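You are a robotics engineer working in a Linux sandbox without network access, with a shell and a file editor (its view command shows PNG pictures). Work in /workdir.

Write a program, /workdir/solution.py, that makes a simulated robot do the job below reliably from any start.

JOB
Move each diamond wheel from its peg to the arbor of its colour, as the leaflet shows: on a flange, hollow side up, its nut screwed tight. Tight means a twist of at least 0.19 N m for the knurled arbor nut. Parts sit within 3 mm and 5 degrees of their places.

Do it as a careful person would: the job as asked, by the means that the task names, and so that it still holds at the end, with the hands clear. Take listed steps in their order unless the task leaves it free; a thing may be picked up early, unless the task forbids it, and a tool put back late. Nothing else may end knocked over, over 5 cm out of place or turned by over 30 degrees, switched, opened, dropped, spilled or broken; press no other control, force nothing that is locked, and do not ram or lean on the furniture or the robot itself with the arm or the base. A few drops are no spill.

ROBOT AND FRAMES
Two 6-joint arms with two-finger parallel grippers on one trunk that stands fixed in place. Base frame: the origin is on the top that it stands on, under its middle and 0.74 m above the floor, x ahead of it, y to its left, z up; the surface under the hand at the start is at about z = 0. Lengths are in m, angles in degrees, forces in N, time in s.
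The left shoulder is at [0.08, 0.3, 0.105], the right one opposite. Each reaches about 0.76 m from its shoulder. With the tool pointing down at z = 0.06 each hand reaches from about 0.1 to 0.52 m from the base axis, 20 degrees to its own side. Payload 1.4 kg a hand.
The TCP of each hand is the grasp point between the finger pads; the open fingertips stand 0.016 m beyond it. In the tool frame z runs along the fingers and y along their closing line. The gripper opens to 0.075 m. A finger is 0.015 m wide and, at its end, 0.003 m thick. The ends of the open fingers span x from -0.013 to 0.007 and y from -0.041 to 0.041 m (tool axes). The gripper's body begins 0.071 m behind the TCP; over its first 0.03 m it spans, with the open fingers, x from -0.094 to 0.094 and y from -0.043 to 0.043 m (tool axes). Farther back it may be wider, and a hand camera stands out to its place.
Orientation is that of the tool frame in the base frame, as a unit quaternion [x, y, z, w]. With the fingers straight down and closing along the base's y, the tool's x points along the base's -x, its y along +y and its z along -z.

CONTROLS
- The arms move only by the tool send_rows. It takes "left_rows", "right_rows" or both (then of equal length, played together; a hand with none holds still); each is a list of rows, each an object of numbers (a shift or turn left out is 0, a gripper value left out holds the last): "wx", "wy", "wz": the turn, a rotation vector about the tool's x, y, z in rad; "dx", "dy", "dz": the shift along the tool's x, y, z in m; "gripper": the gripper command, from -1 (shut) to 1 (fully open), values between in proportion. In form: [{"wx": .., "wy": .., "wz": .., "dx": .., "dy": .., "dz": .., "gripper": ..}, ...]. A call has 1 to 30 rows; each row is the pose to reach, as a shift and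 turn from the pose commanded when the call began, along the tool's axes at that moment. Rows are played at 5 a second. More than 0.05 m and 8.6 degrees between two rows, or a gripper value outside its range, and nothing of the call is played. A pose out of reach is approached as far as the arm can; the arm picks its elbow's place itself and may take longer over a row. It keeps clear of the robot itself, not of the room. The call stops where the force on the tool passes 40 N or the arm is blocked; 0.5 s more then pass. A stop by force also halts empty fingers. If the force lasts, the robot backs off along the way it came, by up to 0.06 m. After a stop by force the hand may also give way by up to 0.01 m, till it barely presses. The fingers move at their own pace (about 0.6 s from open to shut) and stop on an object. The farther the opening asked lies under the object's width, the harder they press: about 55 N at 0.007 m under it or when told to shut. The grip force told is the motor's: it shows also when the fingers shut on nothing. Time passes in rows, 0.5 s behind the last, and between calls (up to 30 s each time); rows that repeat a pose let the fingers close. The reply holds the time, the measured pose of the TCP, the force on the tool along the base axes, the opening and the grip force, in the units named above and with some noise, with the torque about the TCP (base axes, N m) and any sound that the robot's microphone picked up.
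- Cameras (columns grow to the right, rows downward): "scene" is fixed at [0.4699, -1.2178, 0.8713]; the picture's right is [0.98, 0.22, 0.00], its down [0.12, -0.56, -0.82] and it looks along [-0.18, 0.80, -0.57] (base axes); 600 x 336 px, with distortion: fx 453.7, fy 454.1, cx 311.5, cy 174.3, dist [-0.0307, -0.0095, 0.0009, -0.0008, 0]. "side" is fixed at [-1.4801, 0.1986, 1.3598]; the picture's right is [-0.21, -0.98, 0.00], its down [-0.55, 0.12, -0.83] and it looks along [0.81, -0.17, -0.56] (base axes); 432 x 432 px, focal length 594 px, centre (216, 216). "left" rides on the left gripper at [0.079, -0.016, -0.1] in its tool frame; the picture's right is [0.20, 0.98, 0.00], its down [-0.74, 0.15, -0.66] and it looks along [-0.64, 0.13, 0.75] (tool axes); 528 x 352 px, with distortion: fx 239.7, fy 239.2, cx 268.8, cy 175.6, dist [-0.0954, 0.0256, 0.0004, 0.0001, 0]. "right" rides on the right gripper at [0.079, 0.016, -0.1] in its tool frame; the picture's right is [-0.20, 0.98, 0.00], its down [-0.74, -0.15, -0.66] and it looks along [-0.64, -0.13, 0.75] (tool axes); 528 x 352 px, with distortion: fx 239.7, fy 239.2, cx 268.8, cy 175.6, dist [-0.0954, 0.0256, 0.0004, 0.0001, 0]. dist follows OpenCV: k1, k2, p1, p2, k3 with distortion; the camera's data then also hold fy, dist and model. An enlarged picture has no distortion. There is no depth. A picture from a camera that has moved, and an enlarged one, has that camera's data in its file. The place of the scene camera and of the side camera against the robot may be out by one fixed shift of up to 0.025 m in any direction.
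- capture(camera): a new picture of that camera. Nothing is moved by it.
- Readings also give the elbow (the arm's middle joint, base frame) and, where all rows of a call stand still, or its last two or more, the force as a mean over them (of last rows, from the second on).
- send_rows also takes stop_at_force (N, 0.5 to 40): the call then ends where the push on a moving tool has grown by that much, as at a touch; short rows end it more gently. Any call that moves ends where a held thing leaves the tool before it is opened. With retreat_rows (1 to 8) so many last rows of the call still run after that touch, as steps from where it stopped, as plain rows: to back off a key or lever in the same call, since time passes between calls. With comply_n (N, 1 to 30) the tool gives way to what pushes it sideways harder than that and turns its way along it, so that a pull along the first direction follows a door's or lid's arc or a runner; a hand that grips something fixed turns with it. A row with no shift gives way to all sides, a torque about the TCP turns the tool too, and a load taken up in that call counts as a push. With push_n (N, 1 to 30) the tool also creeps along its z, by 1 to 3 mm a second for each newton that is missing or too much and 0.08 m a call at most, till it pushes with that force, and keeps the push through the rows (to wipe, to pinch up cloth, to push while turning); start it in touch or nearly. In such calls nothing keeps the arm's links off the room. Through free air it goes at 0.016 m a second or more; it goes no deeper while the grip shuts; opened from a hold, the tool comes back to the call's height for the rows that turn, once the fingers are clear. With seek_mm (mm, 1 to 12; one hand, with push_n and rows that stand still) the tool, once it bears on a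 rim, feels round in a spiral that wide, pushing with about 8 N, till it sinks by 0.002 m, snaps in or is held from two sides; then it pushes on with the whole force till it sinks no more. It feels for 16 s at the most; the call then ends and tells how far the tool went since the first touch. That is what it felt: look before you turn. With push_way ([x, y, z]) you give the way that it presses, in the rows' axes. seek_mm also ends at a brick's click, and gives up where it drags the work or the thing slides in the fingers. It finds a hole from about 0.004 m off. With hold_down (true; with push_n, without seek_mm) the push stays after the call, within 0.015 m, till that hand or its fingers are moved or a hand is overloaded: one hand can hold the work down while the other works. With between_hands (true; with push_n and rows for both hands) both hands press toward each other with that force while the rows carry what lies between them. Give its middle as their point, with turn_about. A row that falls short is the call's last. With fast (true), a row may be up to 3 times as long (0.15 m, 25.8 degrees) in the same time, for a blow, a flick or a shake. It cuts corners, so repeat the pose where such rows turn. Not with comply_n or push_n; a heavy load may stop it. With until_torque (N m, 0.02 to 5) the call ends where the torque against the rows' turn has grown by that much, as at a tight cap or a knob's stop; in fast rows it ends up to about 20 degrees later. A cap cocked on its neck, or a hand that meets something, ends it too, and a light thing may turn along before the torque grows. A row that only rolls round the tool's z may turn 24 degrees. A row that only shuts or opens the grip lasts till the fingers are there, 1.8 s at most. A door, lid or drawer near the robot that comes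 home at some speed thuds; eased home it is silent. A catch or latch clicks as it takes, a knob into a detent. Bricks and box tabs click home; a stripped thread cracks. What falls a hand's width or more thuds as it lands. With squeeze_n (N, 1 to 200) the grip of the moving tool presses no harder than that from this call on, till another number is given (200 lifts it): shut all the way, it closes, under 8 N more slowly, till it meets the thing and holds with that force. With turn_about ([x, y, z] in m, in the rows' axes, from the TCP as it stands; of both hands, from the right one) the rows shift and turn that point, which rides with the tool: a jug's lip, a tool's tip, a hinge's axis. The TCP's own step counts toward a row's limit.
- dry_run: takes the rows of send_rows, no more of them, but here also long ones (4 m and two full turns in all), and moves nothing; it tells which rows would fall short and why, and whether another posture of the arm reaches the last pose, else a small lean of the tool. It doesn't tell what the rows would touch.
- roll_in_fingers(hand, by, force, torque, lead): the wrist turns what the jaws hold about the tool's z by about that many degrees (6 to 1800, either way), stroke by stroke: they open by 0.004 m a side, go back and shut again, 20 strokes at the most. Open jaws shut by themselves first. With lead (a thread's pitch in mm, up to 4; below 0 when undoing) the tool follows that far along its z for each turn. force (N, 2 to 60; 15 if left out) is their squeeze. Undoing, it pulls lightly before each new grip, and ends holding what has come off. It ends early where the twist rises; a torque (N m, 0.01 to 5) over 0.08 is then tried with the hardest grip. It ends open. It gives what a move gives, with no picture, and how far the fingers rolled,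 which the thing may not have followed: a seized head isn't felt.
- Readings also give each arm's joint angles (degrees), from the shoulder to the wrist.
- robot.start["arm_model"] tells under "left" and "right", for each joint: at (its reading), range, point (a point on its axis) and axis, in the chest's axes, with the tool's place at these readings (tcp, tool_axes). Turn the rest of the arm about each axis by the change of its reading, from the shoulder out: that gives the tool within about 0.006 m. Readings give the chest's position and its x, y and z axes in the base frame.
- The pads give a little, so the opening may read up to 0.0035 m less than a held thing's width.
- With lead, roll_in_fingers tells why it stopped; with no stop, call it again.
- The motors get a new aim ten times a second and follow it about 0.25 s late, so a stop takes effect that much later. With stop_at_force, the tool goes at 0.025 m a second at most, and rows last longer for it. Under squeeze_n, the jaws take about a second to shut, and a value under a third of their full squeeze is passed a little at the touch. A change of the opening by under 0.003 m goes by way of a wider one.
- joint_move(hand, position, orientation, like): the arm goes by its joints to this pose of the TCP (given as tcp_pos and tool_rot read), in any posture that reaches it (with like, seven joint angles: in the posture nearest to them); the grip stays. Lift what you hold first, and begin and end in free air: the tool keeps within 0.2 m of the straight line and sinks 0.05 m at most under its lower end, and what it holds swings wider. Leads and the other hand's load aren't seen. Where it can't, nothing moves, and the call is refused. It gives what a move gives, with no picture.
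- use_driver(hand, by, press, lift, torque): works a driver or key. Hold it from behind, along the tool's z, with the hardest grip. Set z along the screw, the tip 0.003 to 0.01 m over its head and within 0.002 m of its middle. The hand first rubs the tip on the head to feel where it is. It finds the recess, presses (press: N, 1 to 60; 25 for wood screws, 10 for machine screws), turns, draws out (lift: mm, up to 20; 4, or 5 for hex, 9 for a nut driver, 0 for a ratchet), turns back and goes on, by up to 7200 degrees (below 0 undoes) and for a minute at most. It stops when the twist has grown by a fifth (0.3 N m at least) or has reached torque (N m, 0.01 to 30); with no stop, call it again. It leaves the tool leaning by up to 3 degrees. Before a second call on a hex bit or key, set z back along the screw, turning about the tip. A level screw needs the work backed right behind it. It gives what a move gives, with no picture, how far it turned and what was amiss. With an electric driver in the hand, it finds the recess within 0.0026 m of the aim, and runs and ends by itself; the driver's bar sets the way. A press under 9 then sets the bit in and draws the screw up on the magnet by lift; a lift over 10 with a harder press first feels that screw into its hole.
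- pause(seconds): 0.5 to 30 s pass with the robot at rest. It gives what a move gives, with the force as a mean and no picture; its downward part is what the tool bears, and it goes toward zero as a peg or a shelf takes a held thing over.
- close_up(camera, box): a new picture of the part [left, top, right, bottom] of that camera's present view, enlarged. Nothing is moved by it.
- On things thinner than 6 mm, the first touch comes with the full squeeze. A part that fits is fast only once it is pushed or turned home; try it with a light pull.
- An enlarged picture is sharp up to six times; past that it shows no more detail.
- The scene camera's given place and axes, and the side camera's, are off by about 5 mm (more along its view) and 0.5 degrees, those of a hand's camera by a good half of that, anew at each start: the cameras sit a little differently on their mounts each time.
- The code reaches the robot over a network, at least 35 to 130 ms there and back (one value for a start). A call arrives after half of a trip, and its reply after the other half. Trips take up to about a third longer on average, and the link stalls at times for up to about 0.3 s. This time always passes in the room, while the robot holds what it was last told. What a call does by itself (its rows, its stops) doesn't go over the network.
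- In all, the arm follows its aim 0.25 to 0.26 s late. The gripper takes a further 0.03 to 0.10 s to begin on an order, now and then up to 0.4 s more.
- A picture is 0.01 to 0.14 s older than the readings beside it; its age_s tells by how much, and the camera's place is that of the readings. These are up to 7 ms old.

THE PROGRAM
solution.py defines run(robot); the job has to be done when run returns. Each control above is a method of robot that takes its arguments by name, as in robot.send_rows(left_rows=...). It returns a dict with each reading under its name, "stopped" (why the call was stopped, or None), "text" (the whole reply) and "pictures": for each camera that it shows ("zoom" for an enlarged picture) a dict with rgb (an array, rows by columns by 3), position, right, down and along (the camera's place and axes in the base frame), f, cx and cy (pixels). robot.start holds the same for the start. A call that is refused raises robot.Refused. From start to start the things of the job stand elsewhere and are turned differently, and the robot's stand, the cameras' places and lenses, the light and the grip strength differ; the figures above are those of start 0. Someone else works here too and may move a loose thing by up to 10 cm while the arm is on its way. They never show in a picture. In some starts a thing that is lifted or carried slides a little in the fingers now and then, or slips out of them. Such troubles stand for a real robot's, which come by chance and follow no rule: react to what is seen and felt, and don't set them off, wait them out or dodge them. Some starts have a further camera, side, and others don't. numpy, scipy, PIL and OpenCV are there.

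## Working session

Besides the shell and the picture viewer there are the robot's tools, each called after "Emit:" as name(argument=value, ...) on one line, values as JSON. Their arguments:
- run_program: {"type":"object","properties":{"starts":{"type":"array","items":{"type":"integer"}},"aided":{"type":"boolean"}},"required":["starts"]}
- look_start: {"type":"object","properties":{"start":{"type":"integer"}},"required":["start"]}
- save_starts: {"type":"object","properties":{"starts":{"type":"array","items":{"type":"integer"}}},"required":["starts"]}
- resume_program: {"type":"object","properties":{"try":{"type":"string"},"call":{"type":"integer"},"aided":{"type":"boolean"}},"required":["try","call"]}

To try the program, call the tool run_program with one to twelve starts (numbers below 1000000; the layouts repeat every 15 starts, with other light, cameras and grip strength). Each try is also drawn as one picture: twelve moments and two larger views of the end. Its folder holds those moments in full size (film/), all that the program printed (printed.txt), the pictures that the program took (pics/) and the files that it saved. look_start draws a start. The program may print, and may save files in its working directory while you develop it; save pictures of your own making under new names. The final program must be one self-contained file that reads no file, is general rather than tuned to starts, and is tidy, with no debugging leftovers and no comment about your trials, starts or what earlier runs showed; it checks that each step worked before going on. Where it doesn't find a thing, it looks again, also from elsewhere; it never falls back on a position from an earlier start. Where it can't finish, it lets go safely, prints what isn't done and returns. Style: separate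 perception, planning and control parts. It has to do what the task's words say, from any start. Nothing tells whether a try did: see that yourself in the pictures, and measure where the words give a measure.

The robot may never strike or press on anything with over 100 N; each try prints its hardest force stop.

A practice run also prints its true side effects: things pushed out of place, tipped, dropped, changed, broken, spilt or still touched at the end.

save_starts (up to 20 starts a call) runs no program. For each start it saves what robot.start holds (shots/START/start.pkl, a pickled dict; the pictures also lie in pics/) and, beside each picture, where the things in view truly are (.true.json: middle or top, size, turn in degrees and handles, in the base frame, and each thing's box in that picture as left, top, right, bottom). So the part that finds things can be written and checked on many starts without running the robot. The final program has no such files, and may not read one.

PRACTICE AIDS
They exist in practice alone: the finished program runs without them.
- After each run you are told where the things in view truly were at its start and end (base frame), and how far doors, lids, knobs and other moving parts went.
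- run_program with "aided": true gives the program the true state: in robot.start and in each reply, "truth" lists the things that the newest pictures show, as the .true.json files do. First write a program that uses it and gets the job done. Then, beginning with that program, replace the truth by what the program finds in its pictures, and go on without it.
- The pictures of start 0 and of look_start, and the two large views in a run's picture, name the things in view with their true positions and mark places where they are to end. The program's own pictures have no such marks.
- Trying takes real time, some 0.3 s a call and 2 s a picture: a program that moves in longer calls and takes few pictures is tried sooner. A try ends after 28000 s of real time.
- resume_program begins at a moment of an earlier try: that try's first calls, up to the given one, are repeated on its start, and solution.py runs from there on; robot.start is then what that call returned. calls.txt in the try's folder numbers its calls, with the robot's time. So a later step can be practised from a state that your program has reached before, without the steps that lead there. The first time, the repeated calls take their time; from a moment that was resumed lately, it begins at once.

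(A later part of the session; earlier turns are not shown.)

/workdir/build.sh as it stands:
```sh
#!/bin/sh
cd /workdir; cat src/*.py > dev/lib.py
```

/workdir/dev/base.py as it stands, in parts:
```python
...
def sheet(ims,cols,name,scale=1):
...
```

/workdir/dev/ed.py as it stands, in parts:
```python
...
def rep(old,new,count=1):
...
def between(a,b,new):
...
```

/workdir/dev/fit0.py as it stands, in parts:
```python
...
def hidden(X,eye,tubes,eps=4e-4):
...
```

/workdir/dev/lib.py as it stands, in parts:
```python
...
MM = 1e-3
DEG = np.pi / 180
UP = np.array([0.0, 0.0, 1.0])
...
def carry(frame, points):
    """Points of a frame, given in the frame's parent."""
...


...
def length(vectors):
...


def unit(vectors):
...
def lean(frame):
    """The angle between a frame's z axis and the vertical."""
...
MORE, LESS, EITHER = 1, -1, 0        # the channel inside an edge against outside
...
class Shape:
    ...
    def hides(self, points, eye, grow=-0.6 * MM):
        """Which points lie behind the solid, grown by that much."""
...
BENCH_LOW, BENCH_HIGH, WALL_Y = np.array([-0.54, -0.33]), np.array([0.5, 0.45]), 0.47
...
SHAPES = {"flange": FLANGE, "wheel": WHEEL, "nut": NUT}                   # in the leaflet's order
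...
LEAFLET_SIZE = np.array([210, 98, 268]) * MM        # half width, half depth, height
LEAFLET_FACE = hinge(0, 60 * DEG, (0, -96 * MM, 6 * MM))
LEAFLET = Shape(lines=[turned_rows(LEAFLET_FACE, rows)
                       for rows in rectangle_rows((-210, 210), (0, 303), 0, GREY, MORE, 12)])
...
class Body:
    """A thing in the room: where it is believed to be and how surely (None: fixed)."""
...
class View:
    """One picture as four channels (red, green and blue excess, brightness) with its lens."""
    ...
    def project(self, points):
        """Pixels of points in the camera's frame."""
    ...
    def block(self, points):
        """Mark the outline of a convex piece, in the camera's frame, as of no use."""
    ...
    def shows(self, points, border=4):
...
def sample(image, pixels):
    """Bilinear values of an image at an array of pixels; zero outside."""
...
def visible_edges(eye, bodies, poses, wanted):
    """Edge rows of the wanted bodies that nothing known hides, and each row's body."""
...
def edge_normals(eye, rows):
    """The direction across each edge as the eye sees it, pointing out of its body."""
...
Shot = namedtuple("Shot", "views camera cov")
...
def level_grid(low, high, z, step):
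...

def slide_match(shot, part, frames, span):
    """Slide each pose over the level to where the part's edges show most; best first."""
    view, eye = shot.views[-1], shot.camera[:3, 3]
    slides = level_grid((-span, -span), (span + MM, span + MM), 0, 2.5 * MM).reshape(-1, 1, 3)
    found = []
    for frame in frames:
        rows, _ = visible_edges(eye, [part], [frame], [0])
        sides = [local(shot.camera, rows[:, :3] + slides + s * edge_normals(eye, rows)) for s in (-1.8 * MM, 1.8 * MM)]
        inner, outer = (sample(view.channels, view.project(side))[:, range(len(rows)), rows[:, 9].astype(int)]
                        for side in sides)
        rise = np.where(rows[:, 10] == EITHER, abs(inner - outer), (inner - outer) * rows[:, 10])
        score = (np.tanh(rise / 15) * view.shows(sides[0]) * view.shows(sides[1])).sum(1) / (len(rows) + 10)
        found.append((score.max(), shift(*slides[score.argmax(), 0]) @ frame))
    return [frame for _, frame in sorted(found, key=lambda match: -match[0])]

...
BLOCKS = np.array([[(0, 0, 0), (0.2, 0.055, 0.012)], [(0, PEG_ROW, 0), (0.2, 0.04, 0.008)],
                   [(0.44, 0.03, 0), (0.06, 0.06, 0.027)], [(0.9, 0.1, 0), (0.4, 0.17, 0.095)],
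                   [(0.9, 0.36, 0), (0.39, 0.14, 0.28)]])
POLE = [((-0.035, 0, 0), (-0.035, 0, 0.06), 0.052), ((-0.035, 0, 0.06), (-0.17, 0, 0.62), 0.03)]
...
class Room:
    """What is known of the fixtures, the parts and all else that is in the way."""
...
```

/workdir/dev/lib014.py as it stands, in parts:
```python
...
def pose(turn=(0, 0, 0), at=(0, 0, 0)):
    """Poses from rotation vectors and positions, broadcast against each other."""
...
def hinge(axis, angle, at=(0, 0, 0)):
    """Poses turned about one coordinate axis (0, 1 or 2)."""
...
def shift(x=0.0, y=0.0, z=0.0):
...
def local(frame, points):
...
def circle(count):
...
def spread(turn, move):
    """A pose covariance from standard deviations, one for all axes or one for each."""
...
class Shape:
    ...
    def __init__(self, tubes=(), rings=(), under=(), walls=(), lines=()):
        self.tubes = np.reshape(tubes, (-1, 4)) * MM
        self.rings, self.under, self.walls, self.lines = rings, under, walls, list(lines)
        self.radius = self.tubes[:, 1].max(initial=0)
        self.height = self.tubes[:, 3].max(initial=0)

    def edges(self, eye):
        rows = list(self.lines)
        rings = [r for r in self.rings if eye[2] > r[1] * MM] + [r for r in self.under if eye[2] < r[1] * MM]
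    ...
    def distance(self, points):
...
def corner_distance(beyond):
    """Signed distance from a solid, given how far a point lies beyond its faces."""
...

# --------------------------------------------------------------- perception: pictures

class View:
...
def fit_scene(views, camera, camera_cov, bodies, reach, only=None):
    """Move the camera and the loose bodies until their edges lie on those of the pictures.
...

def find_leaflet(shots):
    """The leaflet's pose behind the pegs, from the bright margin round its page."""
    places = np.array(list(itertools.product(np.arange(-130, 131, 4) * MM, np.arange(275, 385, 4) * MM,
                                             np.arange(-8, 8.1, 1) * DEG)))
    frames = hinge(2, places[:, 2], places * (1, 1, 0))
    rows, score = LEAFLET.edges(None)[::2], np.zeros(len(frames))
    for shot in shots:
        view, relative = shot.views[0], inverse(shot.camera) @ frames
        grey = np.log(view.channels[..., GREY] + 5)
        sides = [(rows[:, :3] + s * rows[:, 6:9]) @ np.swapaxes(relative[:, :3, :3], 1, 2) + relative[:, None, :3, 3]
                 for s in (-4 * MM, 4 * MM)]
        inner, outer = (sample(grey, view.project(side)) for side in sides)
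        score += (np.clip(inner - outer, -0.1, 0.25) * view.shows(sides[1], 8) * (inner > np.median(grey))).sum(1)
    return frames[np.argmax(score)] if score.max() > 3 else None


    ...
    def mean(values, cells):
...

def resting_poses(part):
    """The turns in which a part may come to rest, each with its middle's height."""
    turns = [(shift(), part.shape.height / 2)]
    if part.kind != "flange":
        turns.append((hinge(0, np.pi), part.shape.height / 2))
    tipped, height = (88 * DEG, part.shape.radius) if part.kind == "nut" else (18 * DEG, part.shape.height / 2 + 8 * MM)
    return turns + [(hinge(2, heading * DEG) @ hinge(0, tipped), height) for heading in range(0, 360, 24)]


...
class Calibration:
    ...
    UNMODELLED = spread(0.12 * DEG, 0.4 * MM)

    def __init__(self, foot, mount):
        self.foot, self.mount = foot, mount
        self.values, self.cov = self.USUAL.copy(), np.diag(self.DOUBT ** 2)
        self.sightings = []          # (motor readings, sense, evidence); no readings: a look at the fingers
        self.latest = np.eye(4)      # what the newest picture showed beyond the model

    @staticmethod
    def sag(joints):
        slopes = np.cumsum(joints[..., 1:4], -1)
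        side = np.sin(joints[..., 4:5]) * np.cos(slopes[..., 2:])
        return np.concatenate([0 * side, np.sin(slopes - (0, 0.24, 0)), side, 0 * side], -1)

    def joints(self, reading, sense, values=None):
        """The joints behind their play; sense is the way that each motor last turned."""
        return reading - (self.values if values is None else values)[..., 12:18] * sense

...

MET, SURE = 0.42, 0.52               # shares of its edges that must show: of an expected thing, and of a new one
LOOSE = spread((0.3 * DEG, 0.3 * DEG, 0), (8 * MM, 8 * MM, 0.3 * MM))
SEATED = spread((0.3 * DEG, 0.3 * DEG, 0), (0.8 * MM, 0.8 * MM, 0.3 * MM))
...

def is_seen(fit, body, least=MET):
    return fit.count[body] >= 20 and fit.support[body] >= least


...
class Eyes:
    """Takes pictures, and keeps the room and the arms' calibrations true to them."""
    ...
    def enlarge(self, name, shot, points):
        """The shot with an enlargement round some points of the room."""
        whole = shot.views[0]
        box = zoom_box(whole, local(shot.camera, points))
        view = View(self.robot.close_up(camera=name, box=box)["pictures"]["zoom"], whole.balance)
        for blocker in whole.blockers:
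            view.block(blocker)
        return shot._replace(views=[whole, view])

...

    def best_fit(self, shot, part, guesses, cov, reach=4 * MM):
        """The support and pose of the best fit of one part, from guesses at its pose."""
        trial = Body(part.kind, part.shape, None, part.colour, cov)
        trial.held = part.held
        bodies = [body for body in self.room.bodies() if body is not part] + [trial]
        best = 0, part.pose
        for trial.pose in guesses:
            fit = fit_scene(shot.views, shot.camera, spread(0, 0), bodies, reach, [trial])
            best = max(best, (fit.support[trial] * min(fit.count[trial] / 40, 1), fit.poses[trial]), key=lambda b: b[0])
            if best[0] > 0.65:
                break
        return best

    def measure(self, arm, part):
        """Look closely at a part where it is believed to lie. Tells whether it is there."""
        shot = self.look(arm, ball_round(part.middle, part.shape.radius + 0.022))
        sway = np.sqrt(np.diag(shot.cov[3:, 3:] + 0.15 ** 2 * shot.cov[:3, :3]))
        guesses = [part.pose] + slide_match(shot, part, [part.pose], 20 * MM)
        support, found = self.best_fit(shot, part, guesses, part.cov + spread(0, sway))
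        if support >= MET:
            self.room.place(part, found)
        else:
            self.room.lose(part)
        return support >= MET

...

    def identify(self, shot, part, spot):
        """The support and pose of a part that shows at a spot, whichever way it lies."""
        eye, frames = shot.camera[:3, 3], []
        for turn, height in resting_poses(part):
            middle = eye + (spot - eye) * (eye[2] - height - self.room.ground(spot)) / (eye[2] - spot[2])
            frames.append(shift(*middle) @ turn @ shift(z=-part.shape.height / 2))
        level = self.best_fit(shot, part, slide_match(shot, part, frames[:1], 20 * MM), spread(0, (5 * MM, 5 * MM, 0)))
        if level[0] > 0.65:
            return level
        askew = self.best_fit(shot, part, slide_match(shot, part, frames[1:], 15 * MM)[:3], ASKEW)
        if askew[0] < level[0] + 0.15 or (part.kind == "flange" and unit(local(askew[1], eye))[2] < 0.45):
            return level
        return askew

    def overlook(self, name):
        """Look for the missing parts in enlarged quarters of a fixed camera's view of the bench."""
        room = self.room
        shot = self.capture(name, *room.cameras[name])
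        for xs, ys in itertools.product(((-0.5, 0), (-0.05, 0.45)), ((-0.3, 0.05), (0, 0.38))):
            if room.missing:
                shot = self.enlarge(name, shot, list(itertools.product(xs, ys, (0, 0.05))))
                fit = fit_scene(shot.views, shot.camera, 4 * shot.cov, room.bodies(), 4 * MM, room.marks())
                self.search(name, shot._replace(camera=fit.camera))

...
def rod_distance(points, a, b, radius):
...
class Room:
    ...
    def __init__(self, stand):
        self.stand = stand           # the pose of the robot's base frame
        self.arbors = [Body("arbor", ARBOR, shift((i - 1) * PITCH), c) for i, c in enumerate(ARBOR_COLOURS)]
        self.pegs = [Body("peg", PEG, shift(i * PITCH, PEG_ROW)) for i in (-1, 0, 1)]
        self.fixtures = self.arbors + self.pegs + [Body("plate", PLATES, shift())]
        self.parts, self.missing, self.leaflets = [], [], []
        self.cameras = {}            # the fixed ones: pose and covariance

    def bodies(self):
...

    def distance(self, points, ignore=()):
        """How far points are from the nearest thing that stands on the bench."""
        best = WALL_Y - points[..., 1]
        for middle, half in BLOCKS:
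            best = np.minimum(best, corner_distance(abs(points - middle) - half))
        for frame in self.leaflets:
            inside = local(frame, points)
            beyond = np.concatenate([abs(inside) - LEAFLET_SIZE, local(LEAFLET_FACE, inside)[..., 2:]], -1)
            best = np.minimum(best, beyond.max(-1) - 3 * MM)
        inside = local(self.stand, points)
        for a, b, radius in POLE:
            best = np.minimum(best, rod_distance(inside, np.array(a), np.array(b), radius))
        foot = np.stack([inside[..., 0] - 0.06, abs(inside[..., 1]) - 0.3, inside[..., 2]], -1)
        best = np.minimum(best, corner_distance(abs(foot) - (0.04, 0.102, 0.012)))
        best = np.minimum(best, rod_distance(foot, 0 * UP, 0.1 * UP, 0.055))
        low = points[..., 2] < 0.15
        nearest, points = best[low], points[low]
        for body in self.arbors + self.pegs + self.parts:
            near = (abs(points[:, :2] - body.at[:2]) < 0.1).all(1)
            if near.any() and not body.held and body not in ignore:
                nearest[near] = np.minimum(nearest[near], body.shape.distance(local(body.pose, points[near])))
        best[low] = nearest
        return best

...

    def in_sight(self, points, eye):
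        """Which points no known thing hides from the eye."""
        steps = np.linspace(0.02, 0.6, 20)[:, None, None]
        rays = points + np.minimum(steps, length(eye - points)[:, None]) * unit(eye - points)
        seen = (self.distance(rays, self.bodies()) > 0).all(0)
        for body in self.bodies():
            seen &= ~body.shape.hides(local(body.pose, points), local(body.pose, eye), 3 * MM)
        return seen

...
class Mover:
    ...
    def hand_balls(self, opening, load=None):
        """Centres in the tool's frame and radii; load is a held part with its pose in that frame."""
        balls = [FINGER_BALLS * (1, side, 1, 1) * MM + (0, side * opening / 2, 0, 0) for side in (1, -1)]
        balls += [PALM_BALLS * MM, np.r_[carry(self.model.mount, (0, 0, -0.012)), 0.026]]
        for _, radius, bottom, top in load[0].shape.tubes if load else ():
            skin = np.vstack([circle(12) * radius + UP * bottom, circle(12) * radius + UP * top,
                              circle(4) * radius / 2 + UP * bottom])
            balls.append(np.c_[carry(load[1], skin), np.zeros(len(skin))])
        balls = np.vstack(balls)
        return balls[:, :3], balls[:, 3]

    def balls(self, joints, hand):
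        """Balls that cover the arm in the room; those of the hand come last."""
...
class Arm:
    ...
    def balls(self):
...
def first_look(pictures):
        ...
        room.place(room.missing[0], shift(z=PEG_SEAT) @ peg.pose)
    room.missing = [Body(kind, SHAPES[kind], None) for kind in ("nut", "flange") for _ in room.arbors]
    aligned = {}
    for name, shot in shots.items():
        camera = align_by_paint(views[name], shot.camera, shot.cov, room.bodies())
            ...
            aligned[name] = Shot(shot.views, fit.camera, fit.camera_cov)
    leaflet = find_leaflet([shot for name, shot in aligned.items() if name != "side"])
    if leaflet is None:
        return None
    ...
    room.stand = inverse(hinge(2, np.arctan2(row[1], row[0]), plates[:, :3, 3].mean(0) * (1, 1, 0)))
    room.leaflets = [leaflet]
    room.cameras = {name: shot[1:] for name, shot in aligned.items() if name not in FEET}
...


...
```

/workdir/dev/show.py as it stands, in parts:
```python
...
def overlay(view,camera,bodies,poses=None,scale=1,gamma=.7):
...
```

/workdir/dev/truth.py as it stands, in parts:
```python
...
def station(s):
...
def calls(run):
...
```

View /workdir/v/a.png

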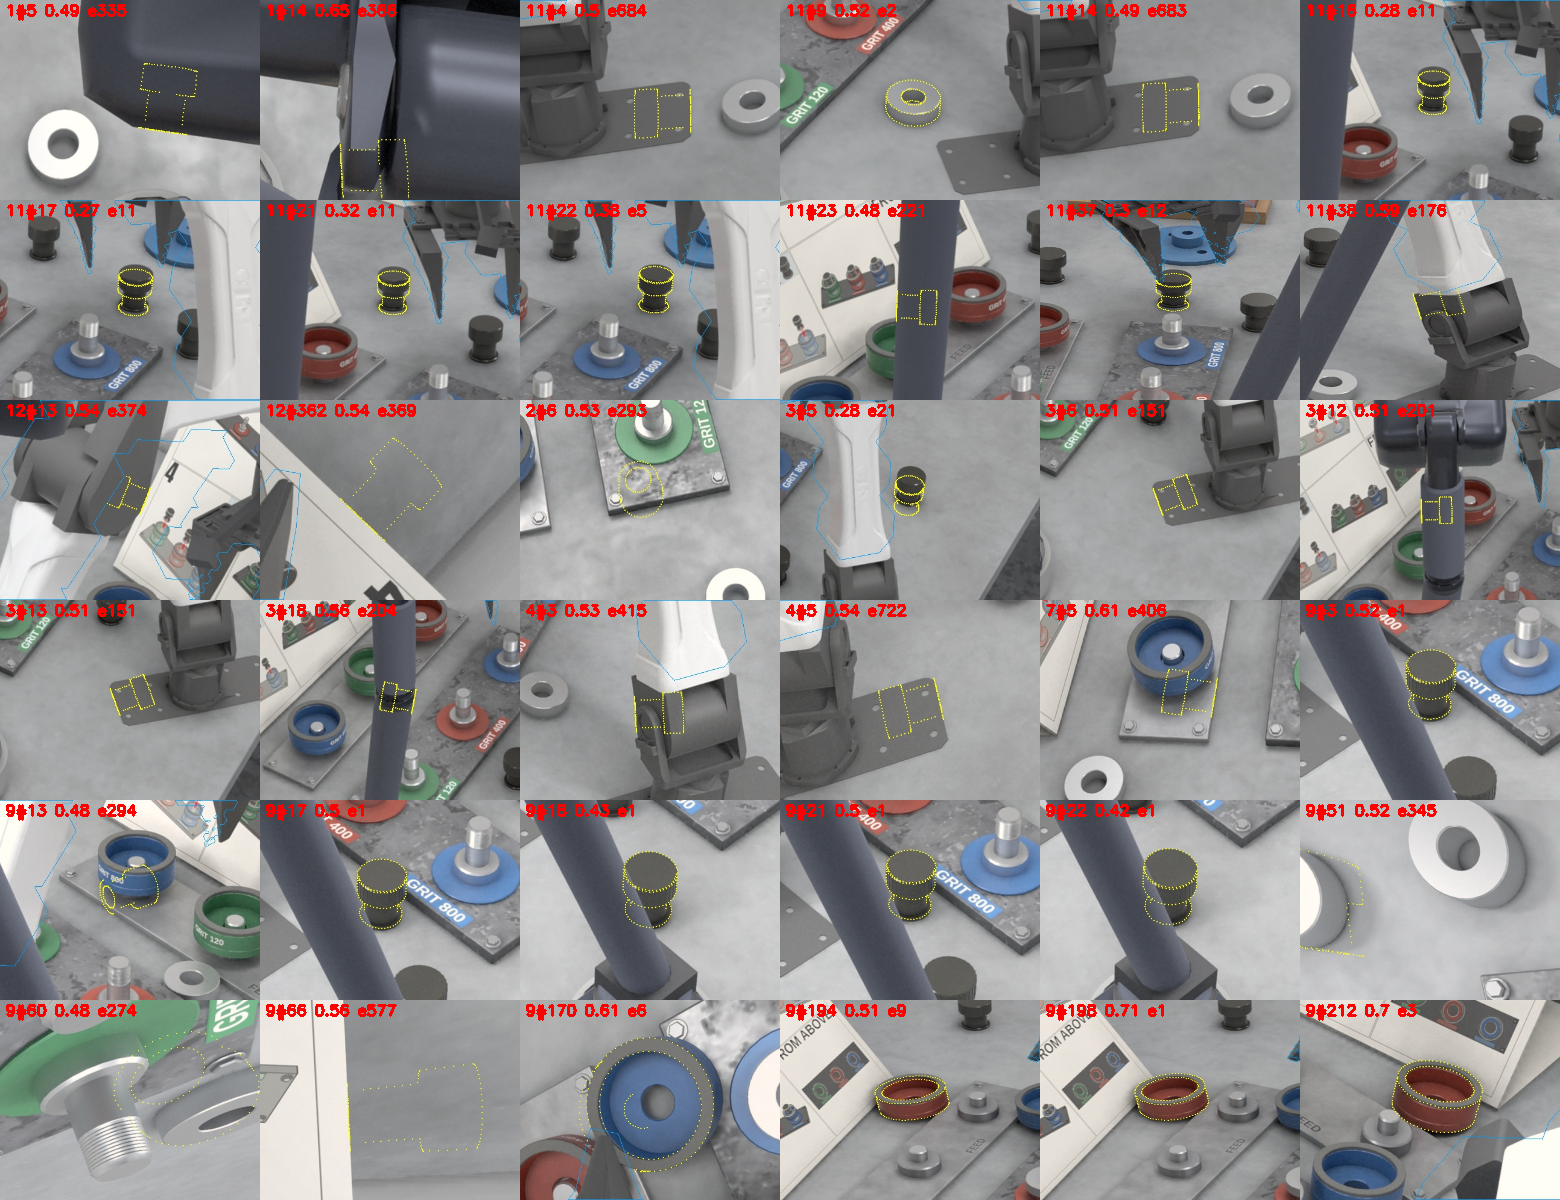

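```bash
cd /workdir/dev; sed -i 's/ or (part.kind == "flange" and unit(local(askew\[1\], eye))\[2\] < 0.45)//' lib014.py; cat > replay.py <<'E'
import sys,pickle,copy
import lib014 as lib
sys.modules['lib']=lib
from lib014 import *
import truth as TR
class Done(BaseException):pass
class Replay:
    class Refused(Exception):pass
    def __init__(s,C):s.C=C;s.n=0;s.start=C[0][2]
    def __getattr__(s,k):
        def f(**kw):
            s.n+=1
            if s.n>=len(s.C) or s.C[s.n][0]!=k or (k=='close_up' and np.abs(np.subtract(kw['box'],s.C[s.n][1]['box'])).max()>3):raise Done
            if isinstance(s.C[s.n][2],str):raise s.Refused(s.C[s.n][2])
            return s.C[s.n][2]
        return f
lib.print=lambda *a:None
old=Eyes.identify
def ident(e,shot,part,spot):
    r=old(e,shot,part,spot);rep=R.C[R.n][2]
    tr=[(local(S,t['centre']),t['tilt']) for t in rep['truth']+R.C[R.n-1][2].get('truth',[]) if part.kind in t['name'] and 'leaflet' not in t['name']]
    out.append(dict(run=run,n=R.n,name=R.C[R.n][1]['camera'],pic=rep['pictures']['zoom'],balance=shot.views[0].balance,blockers=shot.views[0].blockers,camera=shot.camera,cov=shot.cov,kind=part.kind,colour=part.colour,spot=spot,
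      parts=[(p.kind,p.pose,p.colour) for p in e.room.parts],stand=e.room.stand,leaflets=e.room.leaflets,truth=tr,old=r))
    return r
Eyes.identify=ident
for run in sys.argv[1:]:
    out=[];R=Replay(TR.calls(run));S=TR.station(int(run.split('start')[1]))
    try:lib.run(R)
    except Done:pass
    print(run,R.n,len(R.C),len(out));pickle.dump(out,open(f'id_{run}.pkl','wb'));del R
E
(timeout 560 python replay.py 014_start1 014_start2 014_start3 014_start4 014_start11 & timeout 560 python replay.py 014_start9 014_start7  014_start12; wait)
```

```text
014_start1 284 285 11
014_start2 270 271 11
014_start3 24 576 18
014_start4 257 258 12
014_start11 384 385 30
014_start9 548 549 93
014_start7 478 479 15
014_start12 363 364 30
```

```bash
cd /workdir/dev; python - <<'E'
from ed import *
rep('''def slide_match(''','''def edge_rises(shot, rows, slides, half):
    """How clearly each edge shows (-1 to 1, zero out of view) when shifted by each of some slides."""
    view, across = shot.views[-1], half * edge_normals(shot.camera[:3, 3], rows)
    sides = [local(shot.camera, rows[:, :3] + slides + side * across) for side in (-1, 1)]
    inner, outer = (sample(view.channels, view.project(side))[:, range(len(rows)), rows[:, 9].astype(int)]
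                    for side in sides)
    rise = np.where(rows[:, 10] == EITHER, abs(inner - outer), (inner - outer) * rows[:, 10])
    return np.tanh(rise / 15) * view.shows(sides[0]) * view.shows(sides[1])


def outline_share(shot, part, frame):
    """How much of a part's outline stands out from what is behind it, each side counting alike."""
    eye = shot.camera[:3, 3]
    rows, _ = visible_edges(eye, [part], [frame], [0])
    behind = rows[:, :3] + 1.5 * MM * edge_normals(eye, rows) + 0.1 * unit(rows[:, :3] - eye)
    rows = rows[~part.shape.hides(local(frame, behind), local(frame, eye))]
    if part.kind == "nut":
        rows[:, 10] = LESS
    normals = edge_normals(eye, rows)
    rises = edge_rises(shot, rows, np.linspace(-MM, MM, 3)[:, None, None] * normals, 1.3 * MM).max(0)
    seen = normals @ shot.camera[:3, :2]
    sides = np.round(np.arctan2(seen[:, 1], seen[:, 0]) / (45 * DEG)).astype(int) % 8
    weights = 1 / (np.bincount(sides)[sides] + 4)
    return weights @ rises / (weights.sum() + 1e-9)


def slide_match(''')
between('''    view, eye = shot.views[-1], shot.camera[:3, 3]
    slides =''','''        found.append((score.max()''','''    slides = level_grid((-span, -span), (span + MM, span + MM), 0, 2.5 * MM).reshape(-1, 1, 3)
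    found = []
    for frame in frames:
        rows, _ = visible_edges(shot.camera[:3, 3], [part], [frame], [0])
        score = edge_rises(shot, rows, slides, 1.8 * MM).sum(1) / (len(rows) + 10)
''')
E
cat > idtest.py <<'E'
from lib import *
import pickle,glob,sys,time
from show import overlay,sheet
def load(d):
    room=Room(d['stand']);room.leaflets=d['leaflets'];room.parts=[Body(k,SHAPES[k],p,c) for k,p,c in d['parts']]
    v=View(d['pic'],d['balance'])
    for b in d['blockers']:v.block(b)
    return room,Shot([v],d['camera'],d['cov']),Body(d['kind'],SHAPES[d['kind']],None,d['colour'])
if __name__=='__main__':
  rows=[]
  for f in sorted(glob.glob('id_*.pkl')):
    for d in pickle.load(open(f,'rb')):
        room,shot,part=load(d);s,P=d['old']
        if P is None:continue
        mid=carry(P,UP*part.shape.height/2);err=min([length(t[0]-mid) for t in d['truth']]+[.099])
        rows.append((d['kind'],err<.013,s,outline_share(shot,part,P),err,lean(P)/DEG,d['run'][9:],d['n'],d['name']))
  for k in SHAPES:
    for ok in(True,False):
        R=sorted([r for r in rows if r[:2]==(k,ok)],key=lambda r:r[3]*(1 if ok else -1));print(k,ok,len(R))
        print('  ','; '.join(f'{r[2]:.2f}/{r[3]:.2f} e{r[4]*1e3:.0f} l{r[5]:.0f} {r[6]}#{r[7]}{r[8][:2]}' for r in R[:12]))
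E
python idtest.py
```

```text
flange True 23
   0.58/0.71 e2 l0 12#7sc; 0.62/0.71 e1 l0 9#9sc; 0.66/0.79 e2 l0 9#8sc; 0.52/0.79 e2 l0 11#9sc; 0.74/0.84 e1 l0 4#9sc; 0.68/0.85 e1 l0 9#7sc; 0.66/0.86 e3 l0 3#7sc; 0.68/0.87 e3 l0 3#8sc; 0.76/0.91 e1 l0 11#7sc; 0.81/0.92 e1 l0 1#7sc; 0.63/0.92 e2 l0 11#8sc; 0.78/0.92 e2 l0 1#9sc
flange False 23
   0.39/0.89 e99 l0 12#28sc; 0.39/0.88 e99 l0 12#23sc; 0.41/0.76 e99 l0 3#19sc; 0.30/0.73 e99 l0 12#29sc; 0.27/0.69 e99 l0 12#24sc; 0.35/0.67 e88 l0 12#34si; 0.23/0.63 e99 l0 12#18sc; 0.55/0.63 e99 l23 3#23sc; 0.23/0.63 e99 l0 12#8sc; 0.21/0.59 e99 l0 12#35si; 0.19/0.59 e99 l0 12#10sc; 0.45/0.55 e99 l17 12#19sc
wheel True 31
   0.59/0.49 e8 l0 9#238ri; 0.61/0.51 e6 l33 9#170le; 0.46/0.81 e11 l0 9#276sc; 0.44/0.81 e11 l0 9#385sc; 0.44/0.82 e11 l0 9#383sc; 0.47/0.83 e11 l0 9#216sc; 0.46/0.83 e11 l0 9#310sc; 0.48/0.84 e11 l0 9#214sc; 0.48/0.84 e11 l0 9#308sc; 0.86/0.85 e1 l7 9#302le; 0.49/0.85 e11 l0 9#332sc; 0.48/0.85 e11 l0 9#330sc
wheel False 14
   0.33/0.88 e15 l0 9#372ri; 0.34/0.86 e16 l0 9#262ri; 0.30/0.81 e15 l0 9#369ri; 0.11/0.50 e99 l0 9#220si; 0.13/0.45 e99 l0 9#314si; 0.14/0.39 e99 l0 9#363si; 0.17/0.38 e99 l0 9#195si; 0.13/0.38 e99 l0 9#283si; 0.15/0.37 e99 l0 9#256si; 0.10/0.28 e99 l0 9#263ri; 0.17/0.19 e99 l0 9#335si; 0.10/0.18 e99 l0 9#338si
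nut True 30
   0.43/0.57 e1 l0 9#18sc; 0.42/0.58 e1 l0 9#22sc; 0.30/0.58 e13 l0 9#465le; 0.30/0.59 e12 l0 11#37si; 0.27/0.64 e11 l0 11#17sc; 0.28/0.66 e11 l0 11#16sc; 0.32/0.66 e11 l0 11#21sc; 0.50/0.74 e1 l0 9#17sc; 0.50/0.76 e1 l0 9#21sc; 0.52/0.76 e1 l0 9#3sc; 0.60/0.90 e1 l0 2#15sc; 0.64/0.93 e0 l0 12#4sc
nut False 99
   0.36/0.61 e99 l77 1#3sc; 0.53/0.61 e99 l173 2#6sc; 0.40/0.60 e99 l83 9#32si; 0.48/0.60 e99 l91 9#13sc; 0.46/0.59 e99 l0 9#467le; 0.41/0.58 e99 l89 9#19sc; 0.35/0.58 e99 l0 9#466le; 0.28/0.57 e21 l0 3#5sc; 0.34/0.56 e99 l0 9#59le; 0.59/0.55 e99 l75 11#38si; 0.27/0.50 e99 l0 2#13sc; 0.52/0.50 e99 l84 9#51le
```

```bash
cd /workdir/dev; cat > idshow.py <<'E'
from idtest import *
ims=[]
for a in sys.argv[1:]:
    r,n=a.split('#');d=[d for d in pickle.load(open(f'id_014_start{r}.pkl','rb')) if d['n']==int(n)][0]
    room,shot,part=load(d);part.pose=shift();s,part.pose=Eyes(None,room,[]).identify(shot,part,d['spot'])
    im=overlay(shot.views[0],shot.camera,[part]);cv2.circle(im,tuple(shot.views[0].project(local(shot.camera,d['spot'])).astype(int)),3,(255,0,255),-1)
    im=cv2.resize(im,(396,264));cv2.putText(im,f'{a} {s:.2f}',(5,15),0,.5,(255,0,0),2);ims.append(im)
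sheet(ims,4,'/workdir/v/a.png')
E
python idshow.py 9#465 9#466 9#467 9#170 9#238 9#372 12#28 3#19
```

```text
(no output)
```

View /workdir/v/a.png

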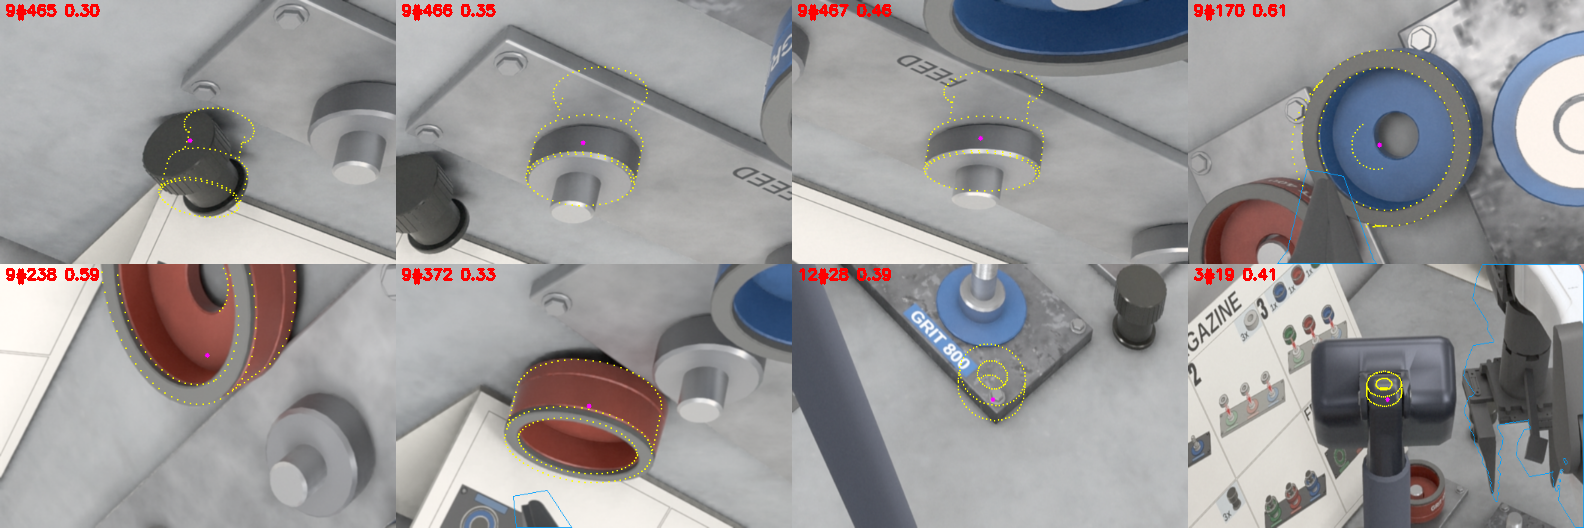

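```bash
cd /workdir/dev; python - <<'E'
from ed import *
between('def resting_poses(part):','def edge_rises(','''def resting_turns(part):
    """The turns, other than upright, in which a fallen part may come to rest."""
    tilts = {"flange": (12, 28, 50), "wheel": (8, 19, 32, 48, 68, 90, 165, 180), "nut": (20, 68, 87, 106, 180)}
    return [hinge(2, heading) @ hinge(0, tilt * DEG) for tilt in tilts[part.kind]
            for heading in np.linspace(0, 2 * np.pi, 1 + int(19 * np.sin(tilt * DEG) ** 0.6), endpoint=False)]


''')
between('def outline_share(','def slide_match(','''def outline_rows(part, frame, eye):
    """The edge rows that part a thing from what is behind it. A nut is the darker of the two."""
    rows, _ = visible_edges(eye, [part], [frame], [0])
    behind = rows[:, :3] + 1.5 * MM * edge_normals(eye, rows) + 0.1 * unit(rows[:, :3] - eye)
    rows = rows[~part.shape.hides(local(frame, behind), local(frame, eye))]
    if part.kind == "nut":
        rows[:, 10] = LESS
    return rows


def outline_share(shot, part, frame, others):
    """How much of a part's outline shows, each side counting alike; a third may be hidden."""
    eye = shot.camera[:3, 3]
    rows = outline_rows(part, frame, eye)
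    normals = edge_normals(eye, rows)
    rises = edge_rises(shot, rows, np.linspace(-MM, MM, 3)[:, None, None] * normals, 1.3 * MM).max(0)
    sides = np.round(np.arctan2(*(normals @ shot.camera[:3, :2]).T) / (45 * DEG)).astype(int) % 8
    weights = 1 / (np.bincount(sides)[sides] + 4)
    shown = shot.views[-1].shows(local(shot.camera, rows[:, :3]))
    for body in others:
        shown &= ~body.shape.hides(local(body.pose, rows[:, :3]), local(body.pose, eye))
    return max(weights @ (rises * shown), 0) / max(weights @ shown, weights.sum() * 2 / 3, 1e-9)


''')
rep('''        rows, _ = visible_edges(shot.camera[:3, 3], [part], [frame], [0])
        score = edge_rises(shot, rows, slides, 1.8 * MM).sum(1) / (len(rows) + 10)''','''        rows = outline_rows(part, frame, eye) if part.kind == "nut" else visible_edges(eye, [part], [frame], [0])[0]
        score = edge_rises(shot, rows, slides, 1.8 * MM) @ side_weights(shot, rows)''')
rep('''    slides = level_grid((-span, -span), (span + MM, span + MM), 0, 2.5 * MM).reshape(-1, 1, 3)
    found = []''','''    slides = level_grid((-span, -span), (span + MM, span + MM), 0, 2.5 * MM).reshape(-1, 1, 3)
    eye, found = shot.camera[:3, 3], []''')
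rep('''    sides = np.round(np.arctan2(*(normals @ shot.camera[:3, :2]).T) / (45 * DEG)).astype(int) % 8
    weights = 1 / (np.bincount(sides)[sides] + 4)
''','''    weights = side_weights(shot, rows)
''')
rep('weights.sum() * 2 / 3, 1e-9)','2 / 3)')
rep('def outline_rows(','''def side_weights(shot, rows):
    """Weights for edge rows, adding up to one, under which each side of a thing counts alike."""
    across = edge_normals(shot.camera[:3, 3], rows) @ shot.camera[:3, :2]
    sides = np.round(np.arctan2(*across.T) / (45 * DEG)).astype(int) % 8
    weights = 1 / (np.bincount(sides)[sides] + 4)
    return weights / weights.sum()


def outline_rows(''')
rep('''        self.height = self.tubes[:, 3].max(initial=0)
''','''        self.height = self.tubes[:, 3].max(initial=0)
        self.skin = np.reshape([circle(12) * radius * share + UP * z for _, radius, bottom, top in self.tubes
                                for share, z in ((1, bottom), (1, top), (0.55, bottom))], (-1, 3))
''')
between('''        for _, radius, bottom, top in load[0].shape.tubes if load else ():''','''        balls = np.vstack(balls)''','''        if load:
            balls.append(np.pad(carry(load[1], load[0].shape.skin), ((0, 0), (0, 1))))
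''')
between('''    @staticmethod
    def ground(point):''','''    def in_sight(''','''    def settle(self, part, frames, eye):
        """Poses of a part, each slid along its line of sight until the part rests on something."""
        frames = np.array(frames)
        skins = part.shape.skin @ np.swapaxes(frames[:, :3, :3], 1, 2) + frames[:, None, :3, 3]
        rays = unit(skins.mean(1) - eye)
        slides = np.full(len(frames), -0.04)
        for _ in range(12):
            points = skins + (rays * slides[:, None])[:, None]
            slides += np.minimum(self.distance(points, [part]), points[..., 2]).min(1)
        frames[:, :3, 3] += rays * slides[:, None]
        return frames

''')
between('''    def best_fit(self''','''    def measure(self''','''    def best_fit(self, shot, part, guesses, cov, reach=4 * MM):
        """The likeness (0 to 1) and pose of the best fit of one part, from guesses at its pose."""
        trial = Body(part.kind, part.shape, None, part.colour, cov)
        trial.held = part.held
        others = [body for body in self.room.bodies() if body is not part]
        best = Match(0, part.pose)
        for trial.pose in guesses:
            fit = fit_scene(shot.views, shot.camera, spread(0, 0), others + [trial], reach, [trial])
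            support = fit.support[trial] * min(fit.count[trial] / 40, 1)
            likeness = np.sqrt(support * outline_share(shot, part, fit.poses[trial], others))
            if likeness > best.likeness:
                best = Match(likeness, fit.poses[trial])
            if likeness > PLAIN:
                break
        return best

''')
between('''    def identify(self''','''    def overlook(self''','''    def identify(self, shot, part, spot):
        """The match of a part that shows at a spot: upright on the bench or, once it has been handled, anyhow."""
        eye, half = shot.camera[:3, 3], part.shape.height / 2
        foot = eye + (spot - eye) * (eye[2] - half) / (eye[2] - spot[2]) - UP * half
        level = self.best_fit(shot, part, slide_match(shot, part, [shift(*foot)], 30 * MM), spread(0, (5 * MM, 5 * MM, 0)))
        if level.likeness > PLAIN or part.pose is None:
            return level
        frames = [shift(*spot) @ turn @ shift(z=-half) for turn in [shift()] + resting_turns(part)]
        frames = slide_match(shot, part, self.room.settle(part, frames, eye), 20 * MM)[:5]
        along = np.r_[0, 0, 0, unit(spot - eye)] * 4.9 * MM
        for _ in range(2):
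            askew = self.best_fit(shot, part, self.room.settle(part, frames, eye), ASKEW - np.outer(along, along))
            frames = [askew.pose]
        return askew if askew.likeness > level.likeness + 0.08 else level

''')
rep('''MET, SURE = 0.42, 0.52               # shares of its edges that must show: of an expected thing, and of a new one
''','''Match = namedtuple("Match", "likeness pose")
MET, SURE, PLAIN = 0.45, 0.63, 0.8   # likeness: enough for an expected thing, for a new one, and beyond doubt
''')
rep('def is_seen(fit, body, least=MET):','def is_seen(fit, body, least=0.42):')
E
time python idshow.py 9#465 9#466 9#467 9#170 9#238 9#372 12#28 3#19 9#276 9#262 3#5 11#16
```

```text
real	0m13.703s
user	0m13.641s
sys	0m0.220s
```

View /workdir/v/a.png

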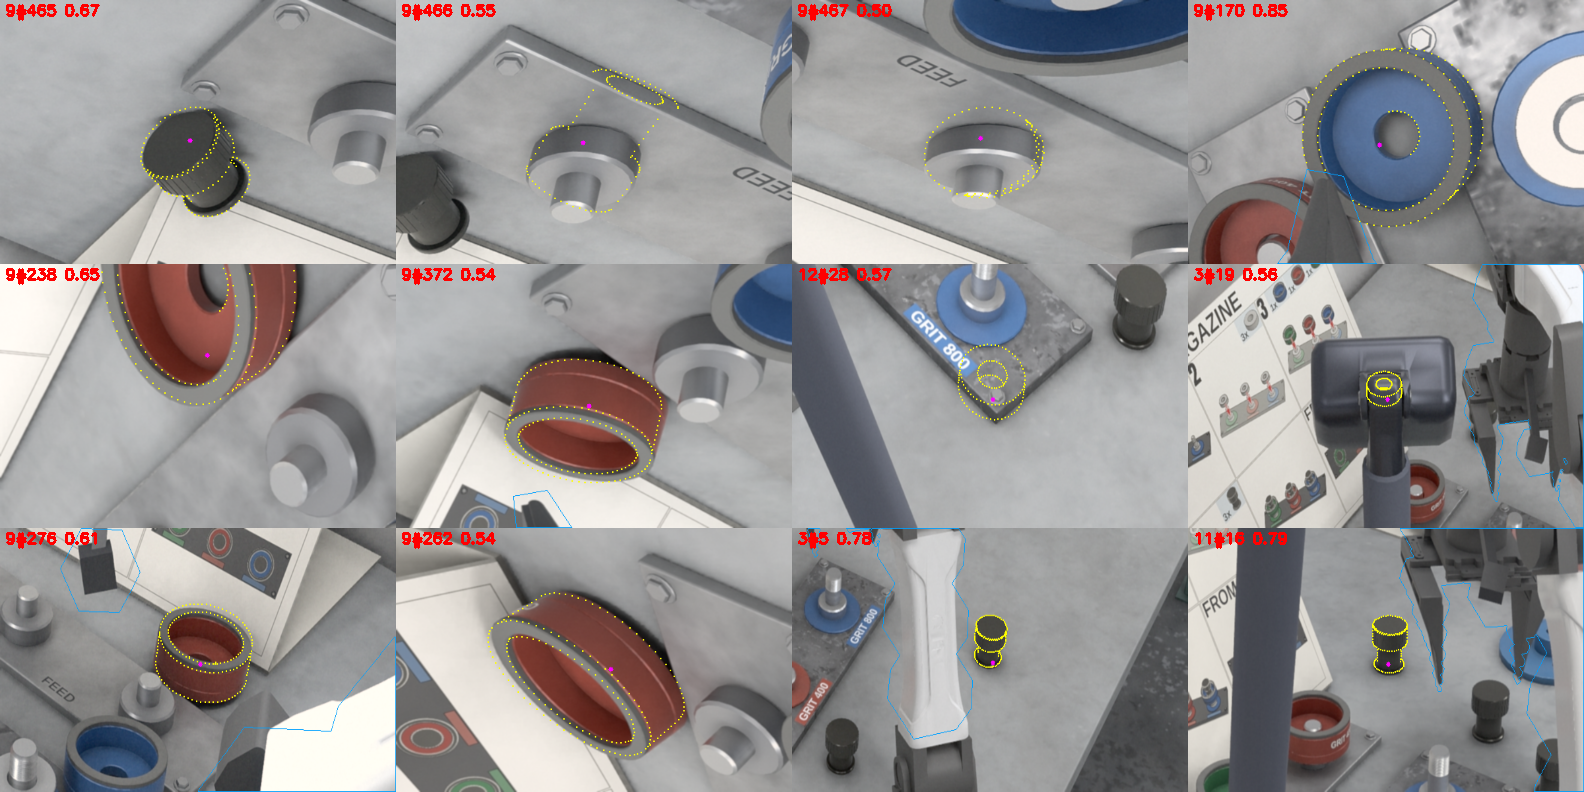

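```bash
cd /workdir/dev; python - <<'E'
from ed import *
between('''    def distance(self, points, ignore=()):''','''        low = points[..., 2] < 0.15''','''    def trunk_distance(self, points):
        """How far points are from the robot's own pole and from the feet of its arms."""
        inside = local(self.stand, points)
        foot = abs(abs(inside - (0.06, 0, 0)) - (0, 0.3, 0))
        slope = foot[..., 1:] @ (0.66, 0.75) - 0.075
        distances = [rod_distance(inside, np.array(a), np.array(b), radius) for a, b, radius in POLE]
        distances += [np.maximum(corner_distance(foot - (0.04, 0.102, 0.07)), slope), rod_distance(foot, 0 * UP, 0.1 * UP, 0.055)]
        return np.min(distances, 0)

    def distance(self, points, ignore=()):
        """How far points are from the nearest thing that stands on the bench."""
        best = np.minimum(WALL_Y - points[..., 1], self.trunk_distance(points))
        for middle, half in BLOCKS:
            best = np.minimum(best, corner_distance(abs(points - middle) - half))
        if self.leaflet not in ignore:
            inside = local(self.leaflet.pose, points)
            beyond = np.concatenate([abs(inside) - LEAFLET_SIZE, local(LEAFLET_FACE, inside)[..., 2:]], -1)
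            best = np.minimum(best, beyond.max(-1) - 3 * MM)
''')
rep('''        self.parts, self.missing, self.leaflets = [], [], []
''','''        self.leaflet = Body("leaflet", LEAFLET, shift(y=0.33))
        self.parts, self.missing = [], []
''')
rep('self.distance(points, [part]), points[..., 2]).min(1)','self.distance(points, [part, self.leaflet]), points[..., 2]).min(1)')
between('def find_leaflet(shots):','''    rows, score = LEAFLET''','''def find_leaflet(shots, near, span):
    """The leaflet's pose, within a span (x, y, turn) of another, from the bright margin round its page."""
    steps = np.array((4 * MM, 4 * MM, DEG))
    places = np.array(list(itertools.product(*(range(-n, n + 1) for n in (span / steps).astype(int)))))
    frames = near @ hinge(2, places[:, 2] * DEG, places * steps * (1, 1, 0))
''')
rep('rows, score = LEAFLET.edges(None)[::2], np.zeros(len(frames))','rows, score = LEAFLET.edges(None)[::2], -0.2 * np.sqrt(length(places))')
rep('return frames[np.argmax(score)] if score.max() > 3 else None','return frames[np.argmax(score)] if score.max() > 2 else None')
rep('''find_leaflet([shot for name, shot in aligned.items() if name != "side"])''','''find_leaflet([shot for name, shot in aligned.items() if name != "side"], room.leaflet.pose, (0.13, 0.056, 8 * DEG))''')
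rep('room.leaflets = [leaflet]','room.leaflet.pose = leaflet')
E
sed -i "s/room.leaflets=d\['leaflets'\]/room.leaflet.pose=d['leaflets'][0]/" idtest.py
sed -i "s/room.leaflets=\(\[.*\]\)$/room.leaflet.pose=\1[0]/" show.py
cat > idtest2.py <<'E'
from idtest import *
from multiprocessing import Pool
def one(f):
    rows=[]
    for d in pickle.load(open(f,'rb')):
        room,shot,part=load(d);part.pose=shift();s,P=Eyes(None,room,[]).identify(shot,part,d['spot'])
        mid=carry(P,UP*part.shape.height/2);err,tl=min([(length(t[0]-mid),t[1]) for t in d['truth']]+[(.099,0)])
        o=outline_share(shot,part,P,room.bodies());v=shot.views[0]
        g=sample(v.channels,v.project(local(shot.camera,carry(P,part.shape.skin*(.75,.75,.9)+UP*.002))))[:,3]
        rows.append((d['kind'],err<.013,s,s*s/max(o,1e-3),o,np.percentile(g,80)/np.median(v.channels[...,3]),err,lean(P)/DEG-tl,d['run'][9:],d['n'],d['name']))
    return rows
rows=sum(Pool(2).map(one,sorted(glob.glob('id_*.pkl'))[::-1],1),[])
for k in SHAPES:
    for ok in(True,False):
        R=sorted([r for r in rows if r[:2]==(k,ok)],key=lambda r:r[2]*(1 if ok else -1));print(k,ok,len(R),np.percentile([r[5] for r in R],[0,50,100]),np.percentile([r[6] for r in R],[50,90,100]),np.percentile([abs(r[7]) for r in R],[50,90,100]))
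        print('  ','; '.join(f'{r[2]:.2f}={r[3]:.2f}/{r[4]:.2f} d{r[5]:.2f} e{r[6]*1e3:.0f} l{r[7]:.0f} {r[8]}#{r[9]}{r[10][:2]}' for r in R[:9]))
E
time python idtest2.py
```

```text
flange True 23 [0.9462 1.42   1.9074] [0.0014 0.0023 0.0029] [0. 0. 0.]
   0.64=0.52/0.79 d1.42 e2 l0 11#9sc; 0.64=0.58/0.71 d1.04 e2 l0 12#7sc; 0.66=0.62/0.71 d1.01 e1 l0 9#9sc; 0.72=0.66/0.79 d0.95 e2 l0 9#8sc; 0.75=0.66/0.86 d1.23 e3 l0 3#7sc; 0.76=0.63/0.92 d1.28 e2 l0 11#8sc; 0.76=0.68/0.85 d1.54 e1 l0 9#7sc; 0.77=0.68/0.87 d1.28 e3 l0 3#8sc; 0.79=0.74/0.84 d1.22 e1 l0 4#9sc
flange False 23 [0.6097 1.0287 1.5445] [0.099 0.099 0.099] [47.0477 55.9072 57.1672]
   0.70=0.76/0.64 d1.35 e99 l50 12#8sc; 0.69=0.75/0.63 d1.34 e99 l50 12#18sc; 0.65=0.64/0.67 d1.18 e99 l47 12#25sc; 0.65=0.66/0.64 d1.18 e99 l47 12#17sc; 0.57=0.37/0.87 d0.80 e99 l0 12#23sc; 0.57=0.37/0.88 d0.85 e99 l0 12#28sc; 0.56=0.41/0.76 d0.69 e99 l0 3#19sc; 0.56=0.38/0.82 d0.87 e91 l34 12#34si; 0.55=0.39/0.77 d0.96 e99 l49 12#24sc
wheel True 34 [0.3855 0.4975 0.8207] [0.0023 0.0108 0.0111] [0.3933 6.     6.    ]
   0.57=0.42/0.79 d0.55 e10 l-6 9#274sc; 0.59=0.43/0.79 d0.52 e11 l-6 9#278sc; 0.60=0.45/0.81 d0.52 e10 l-6 9#381sc; 0.61=0.57/0.66 d0.56 e6 l-6 9#301le; 0.61=0.46/0.82 d0.57 e11 l-6 9#212sc; 0.62=0.45/0.85 d0.56 e10 l-6 9#328sc; 0.62=0.46/0.84 d0.56 e11 l-6 9#306sc; 0.63=0.47/0.83 d0.58 e11 l-6 9#310sc; 0.64=0.46/0.89 d0.59 e11 l-6 9#354sc
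wheel False 11 [0.604 1.056 1.353] [0.099 0.099 0.099] [ 0.     46.487  46.5769]
   0.54=0.33/0.88 d0.60 e15 l-6 9#372ri; 0.45=0.40/0.50 d1.29 e99 l46 9#338si; 0.45=0.40/0.50 d1.29 e99 l47 9#340si; 0.44=0.41/0.48 d1.26 e99 l46 9#335si; 0.34=0.25/0.46 d1.03 e99 l0 9#256si; 0.33=0.24/0.45 d1.06 e99 l0 9#195si; 0.32=0.22/0.46 d0.99 e99 l0 9#363si; 0.31=0.22/0.44 d1.01 e99 l0 9#220si; 0.31=0.21/0.45 d1.13 e99 l0 9#283si
nut True 32 [0.2476 0.3557 0.6496] [0.001  0.0025 0.0049] [ 0.      0.     83.2253]
   0.49=0.42/0.58 d0.37 e1 l0 9#22sc; 0.49=0.43/0.57 d0.37 e1 l0 9#18sc; 0.50=0.43/0.58 d0.40 e1 l0 9#23sc; 0.61=0.50/0.74 d0.65 e1 l0 9#17sc; 0.62=0.50/0.77 d0.65 e1 l0 9#21sc; 0.63=0.52/0.76 d0.64 e1 l0 9#3sc; 0.66=0.52/0.85 d0.36 e3 l-1 9#465le; 0.74=0.56/0.98 d0.39 e2 l0 7#264ri; 0.76=0.60/0.97 d0.32 e1 l0 3#3sc
nut False 97 [0.2135 0.6652 2.6223] [0.099 0.099 0.099] [ 68.3487 108.0437 113.7402]
   0.60=0.54/0.67 d0.81 e99 l61 7#13sc; 0.59=0.54/0.64 d0.81 e99 l61 7#6sc; 0.57=0.45/0.73 d1.01 e99 l109 2#6sc; 0.56=0.49/0.64 d1.13 e99 l0 9#60le; 0.55=0.59/0.52 d0.71 e99 l94 1#13sc; 0.55=0.42/0.73 d0.96 e99 l57 9#466le; 0.54=0.45/0.66 d0.77 e99 l79 9#59le; 0.54=0.43/0.69 d0.67 e99 l109 9#12sc; 0.54=0.50/0.58 d0.35 e99 l71 4#4sc
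real	2m0.143s
user	3m26.944s
sys	0m2.080s
```

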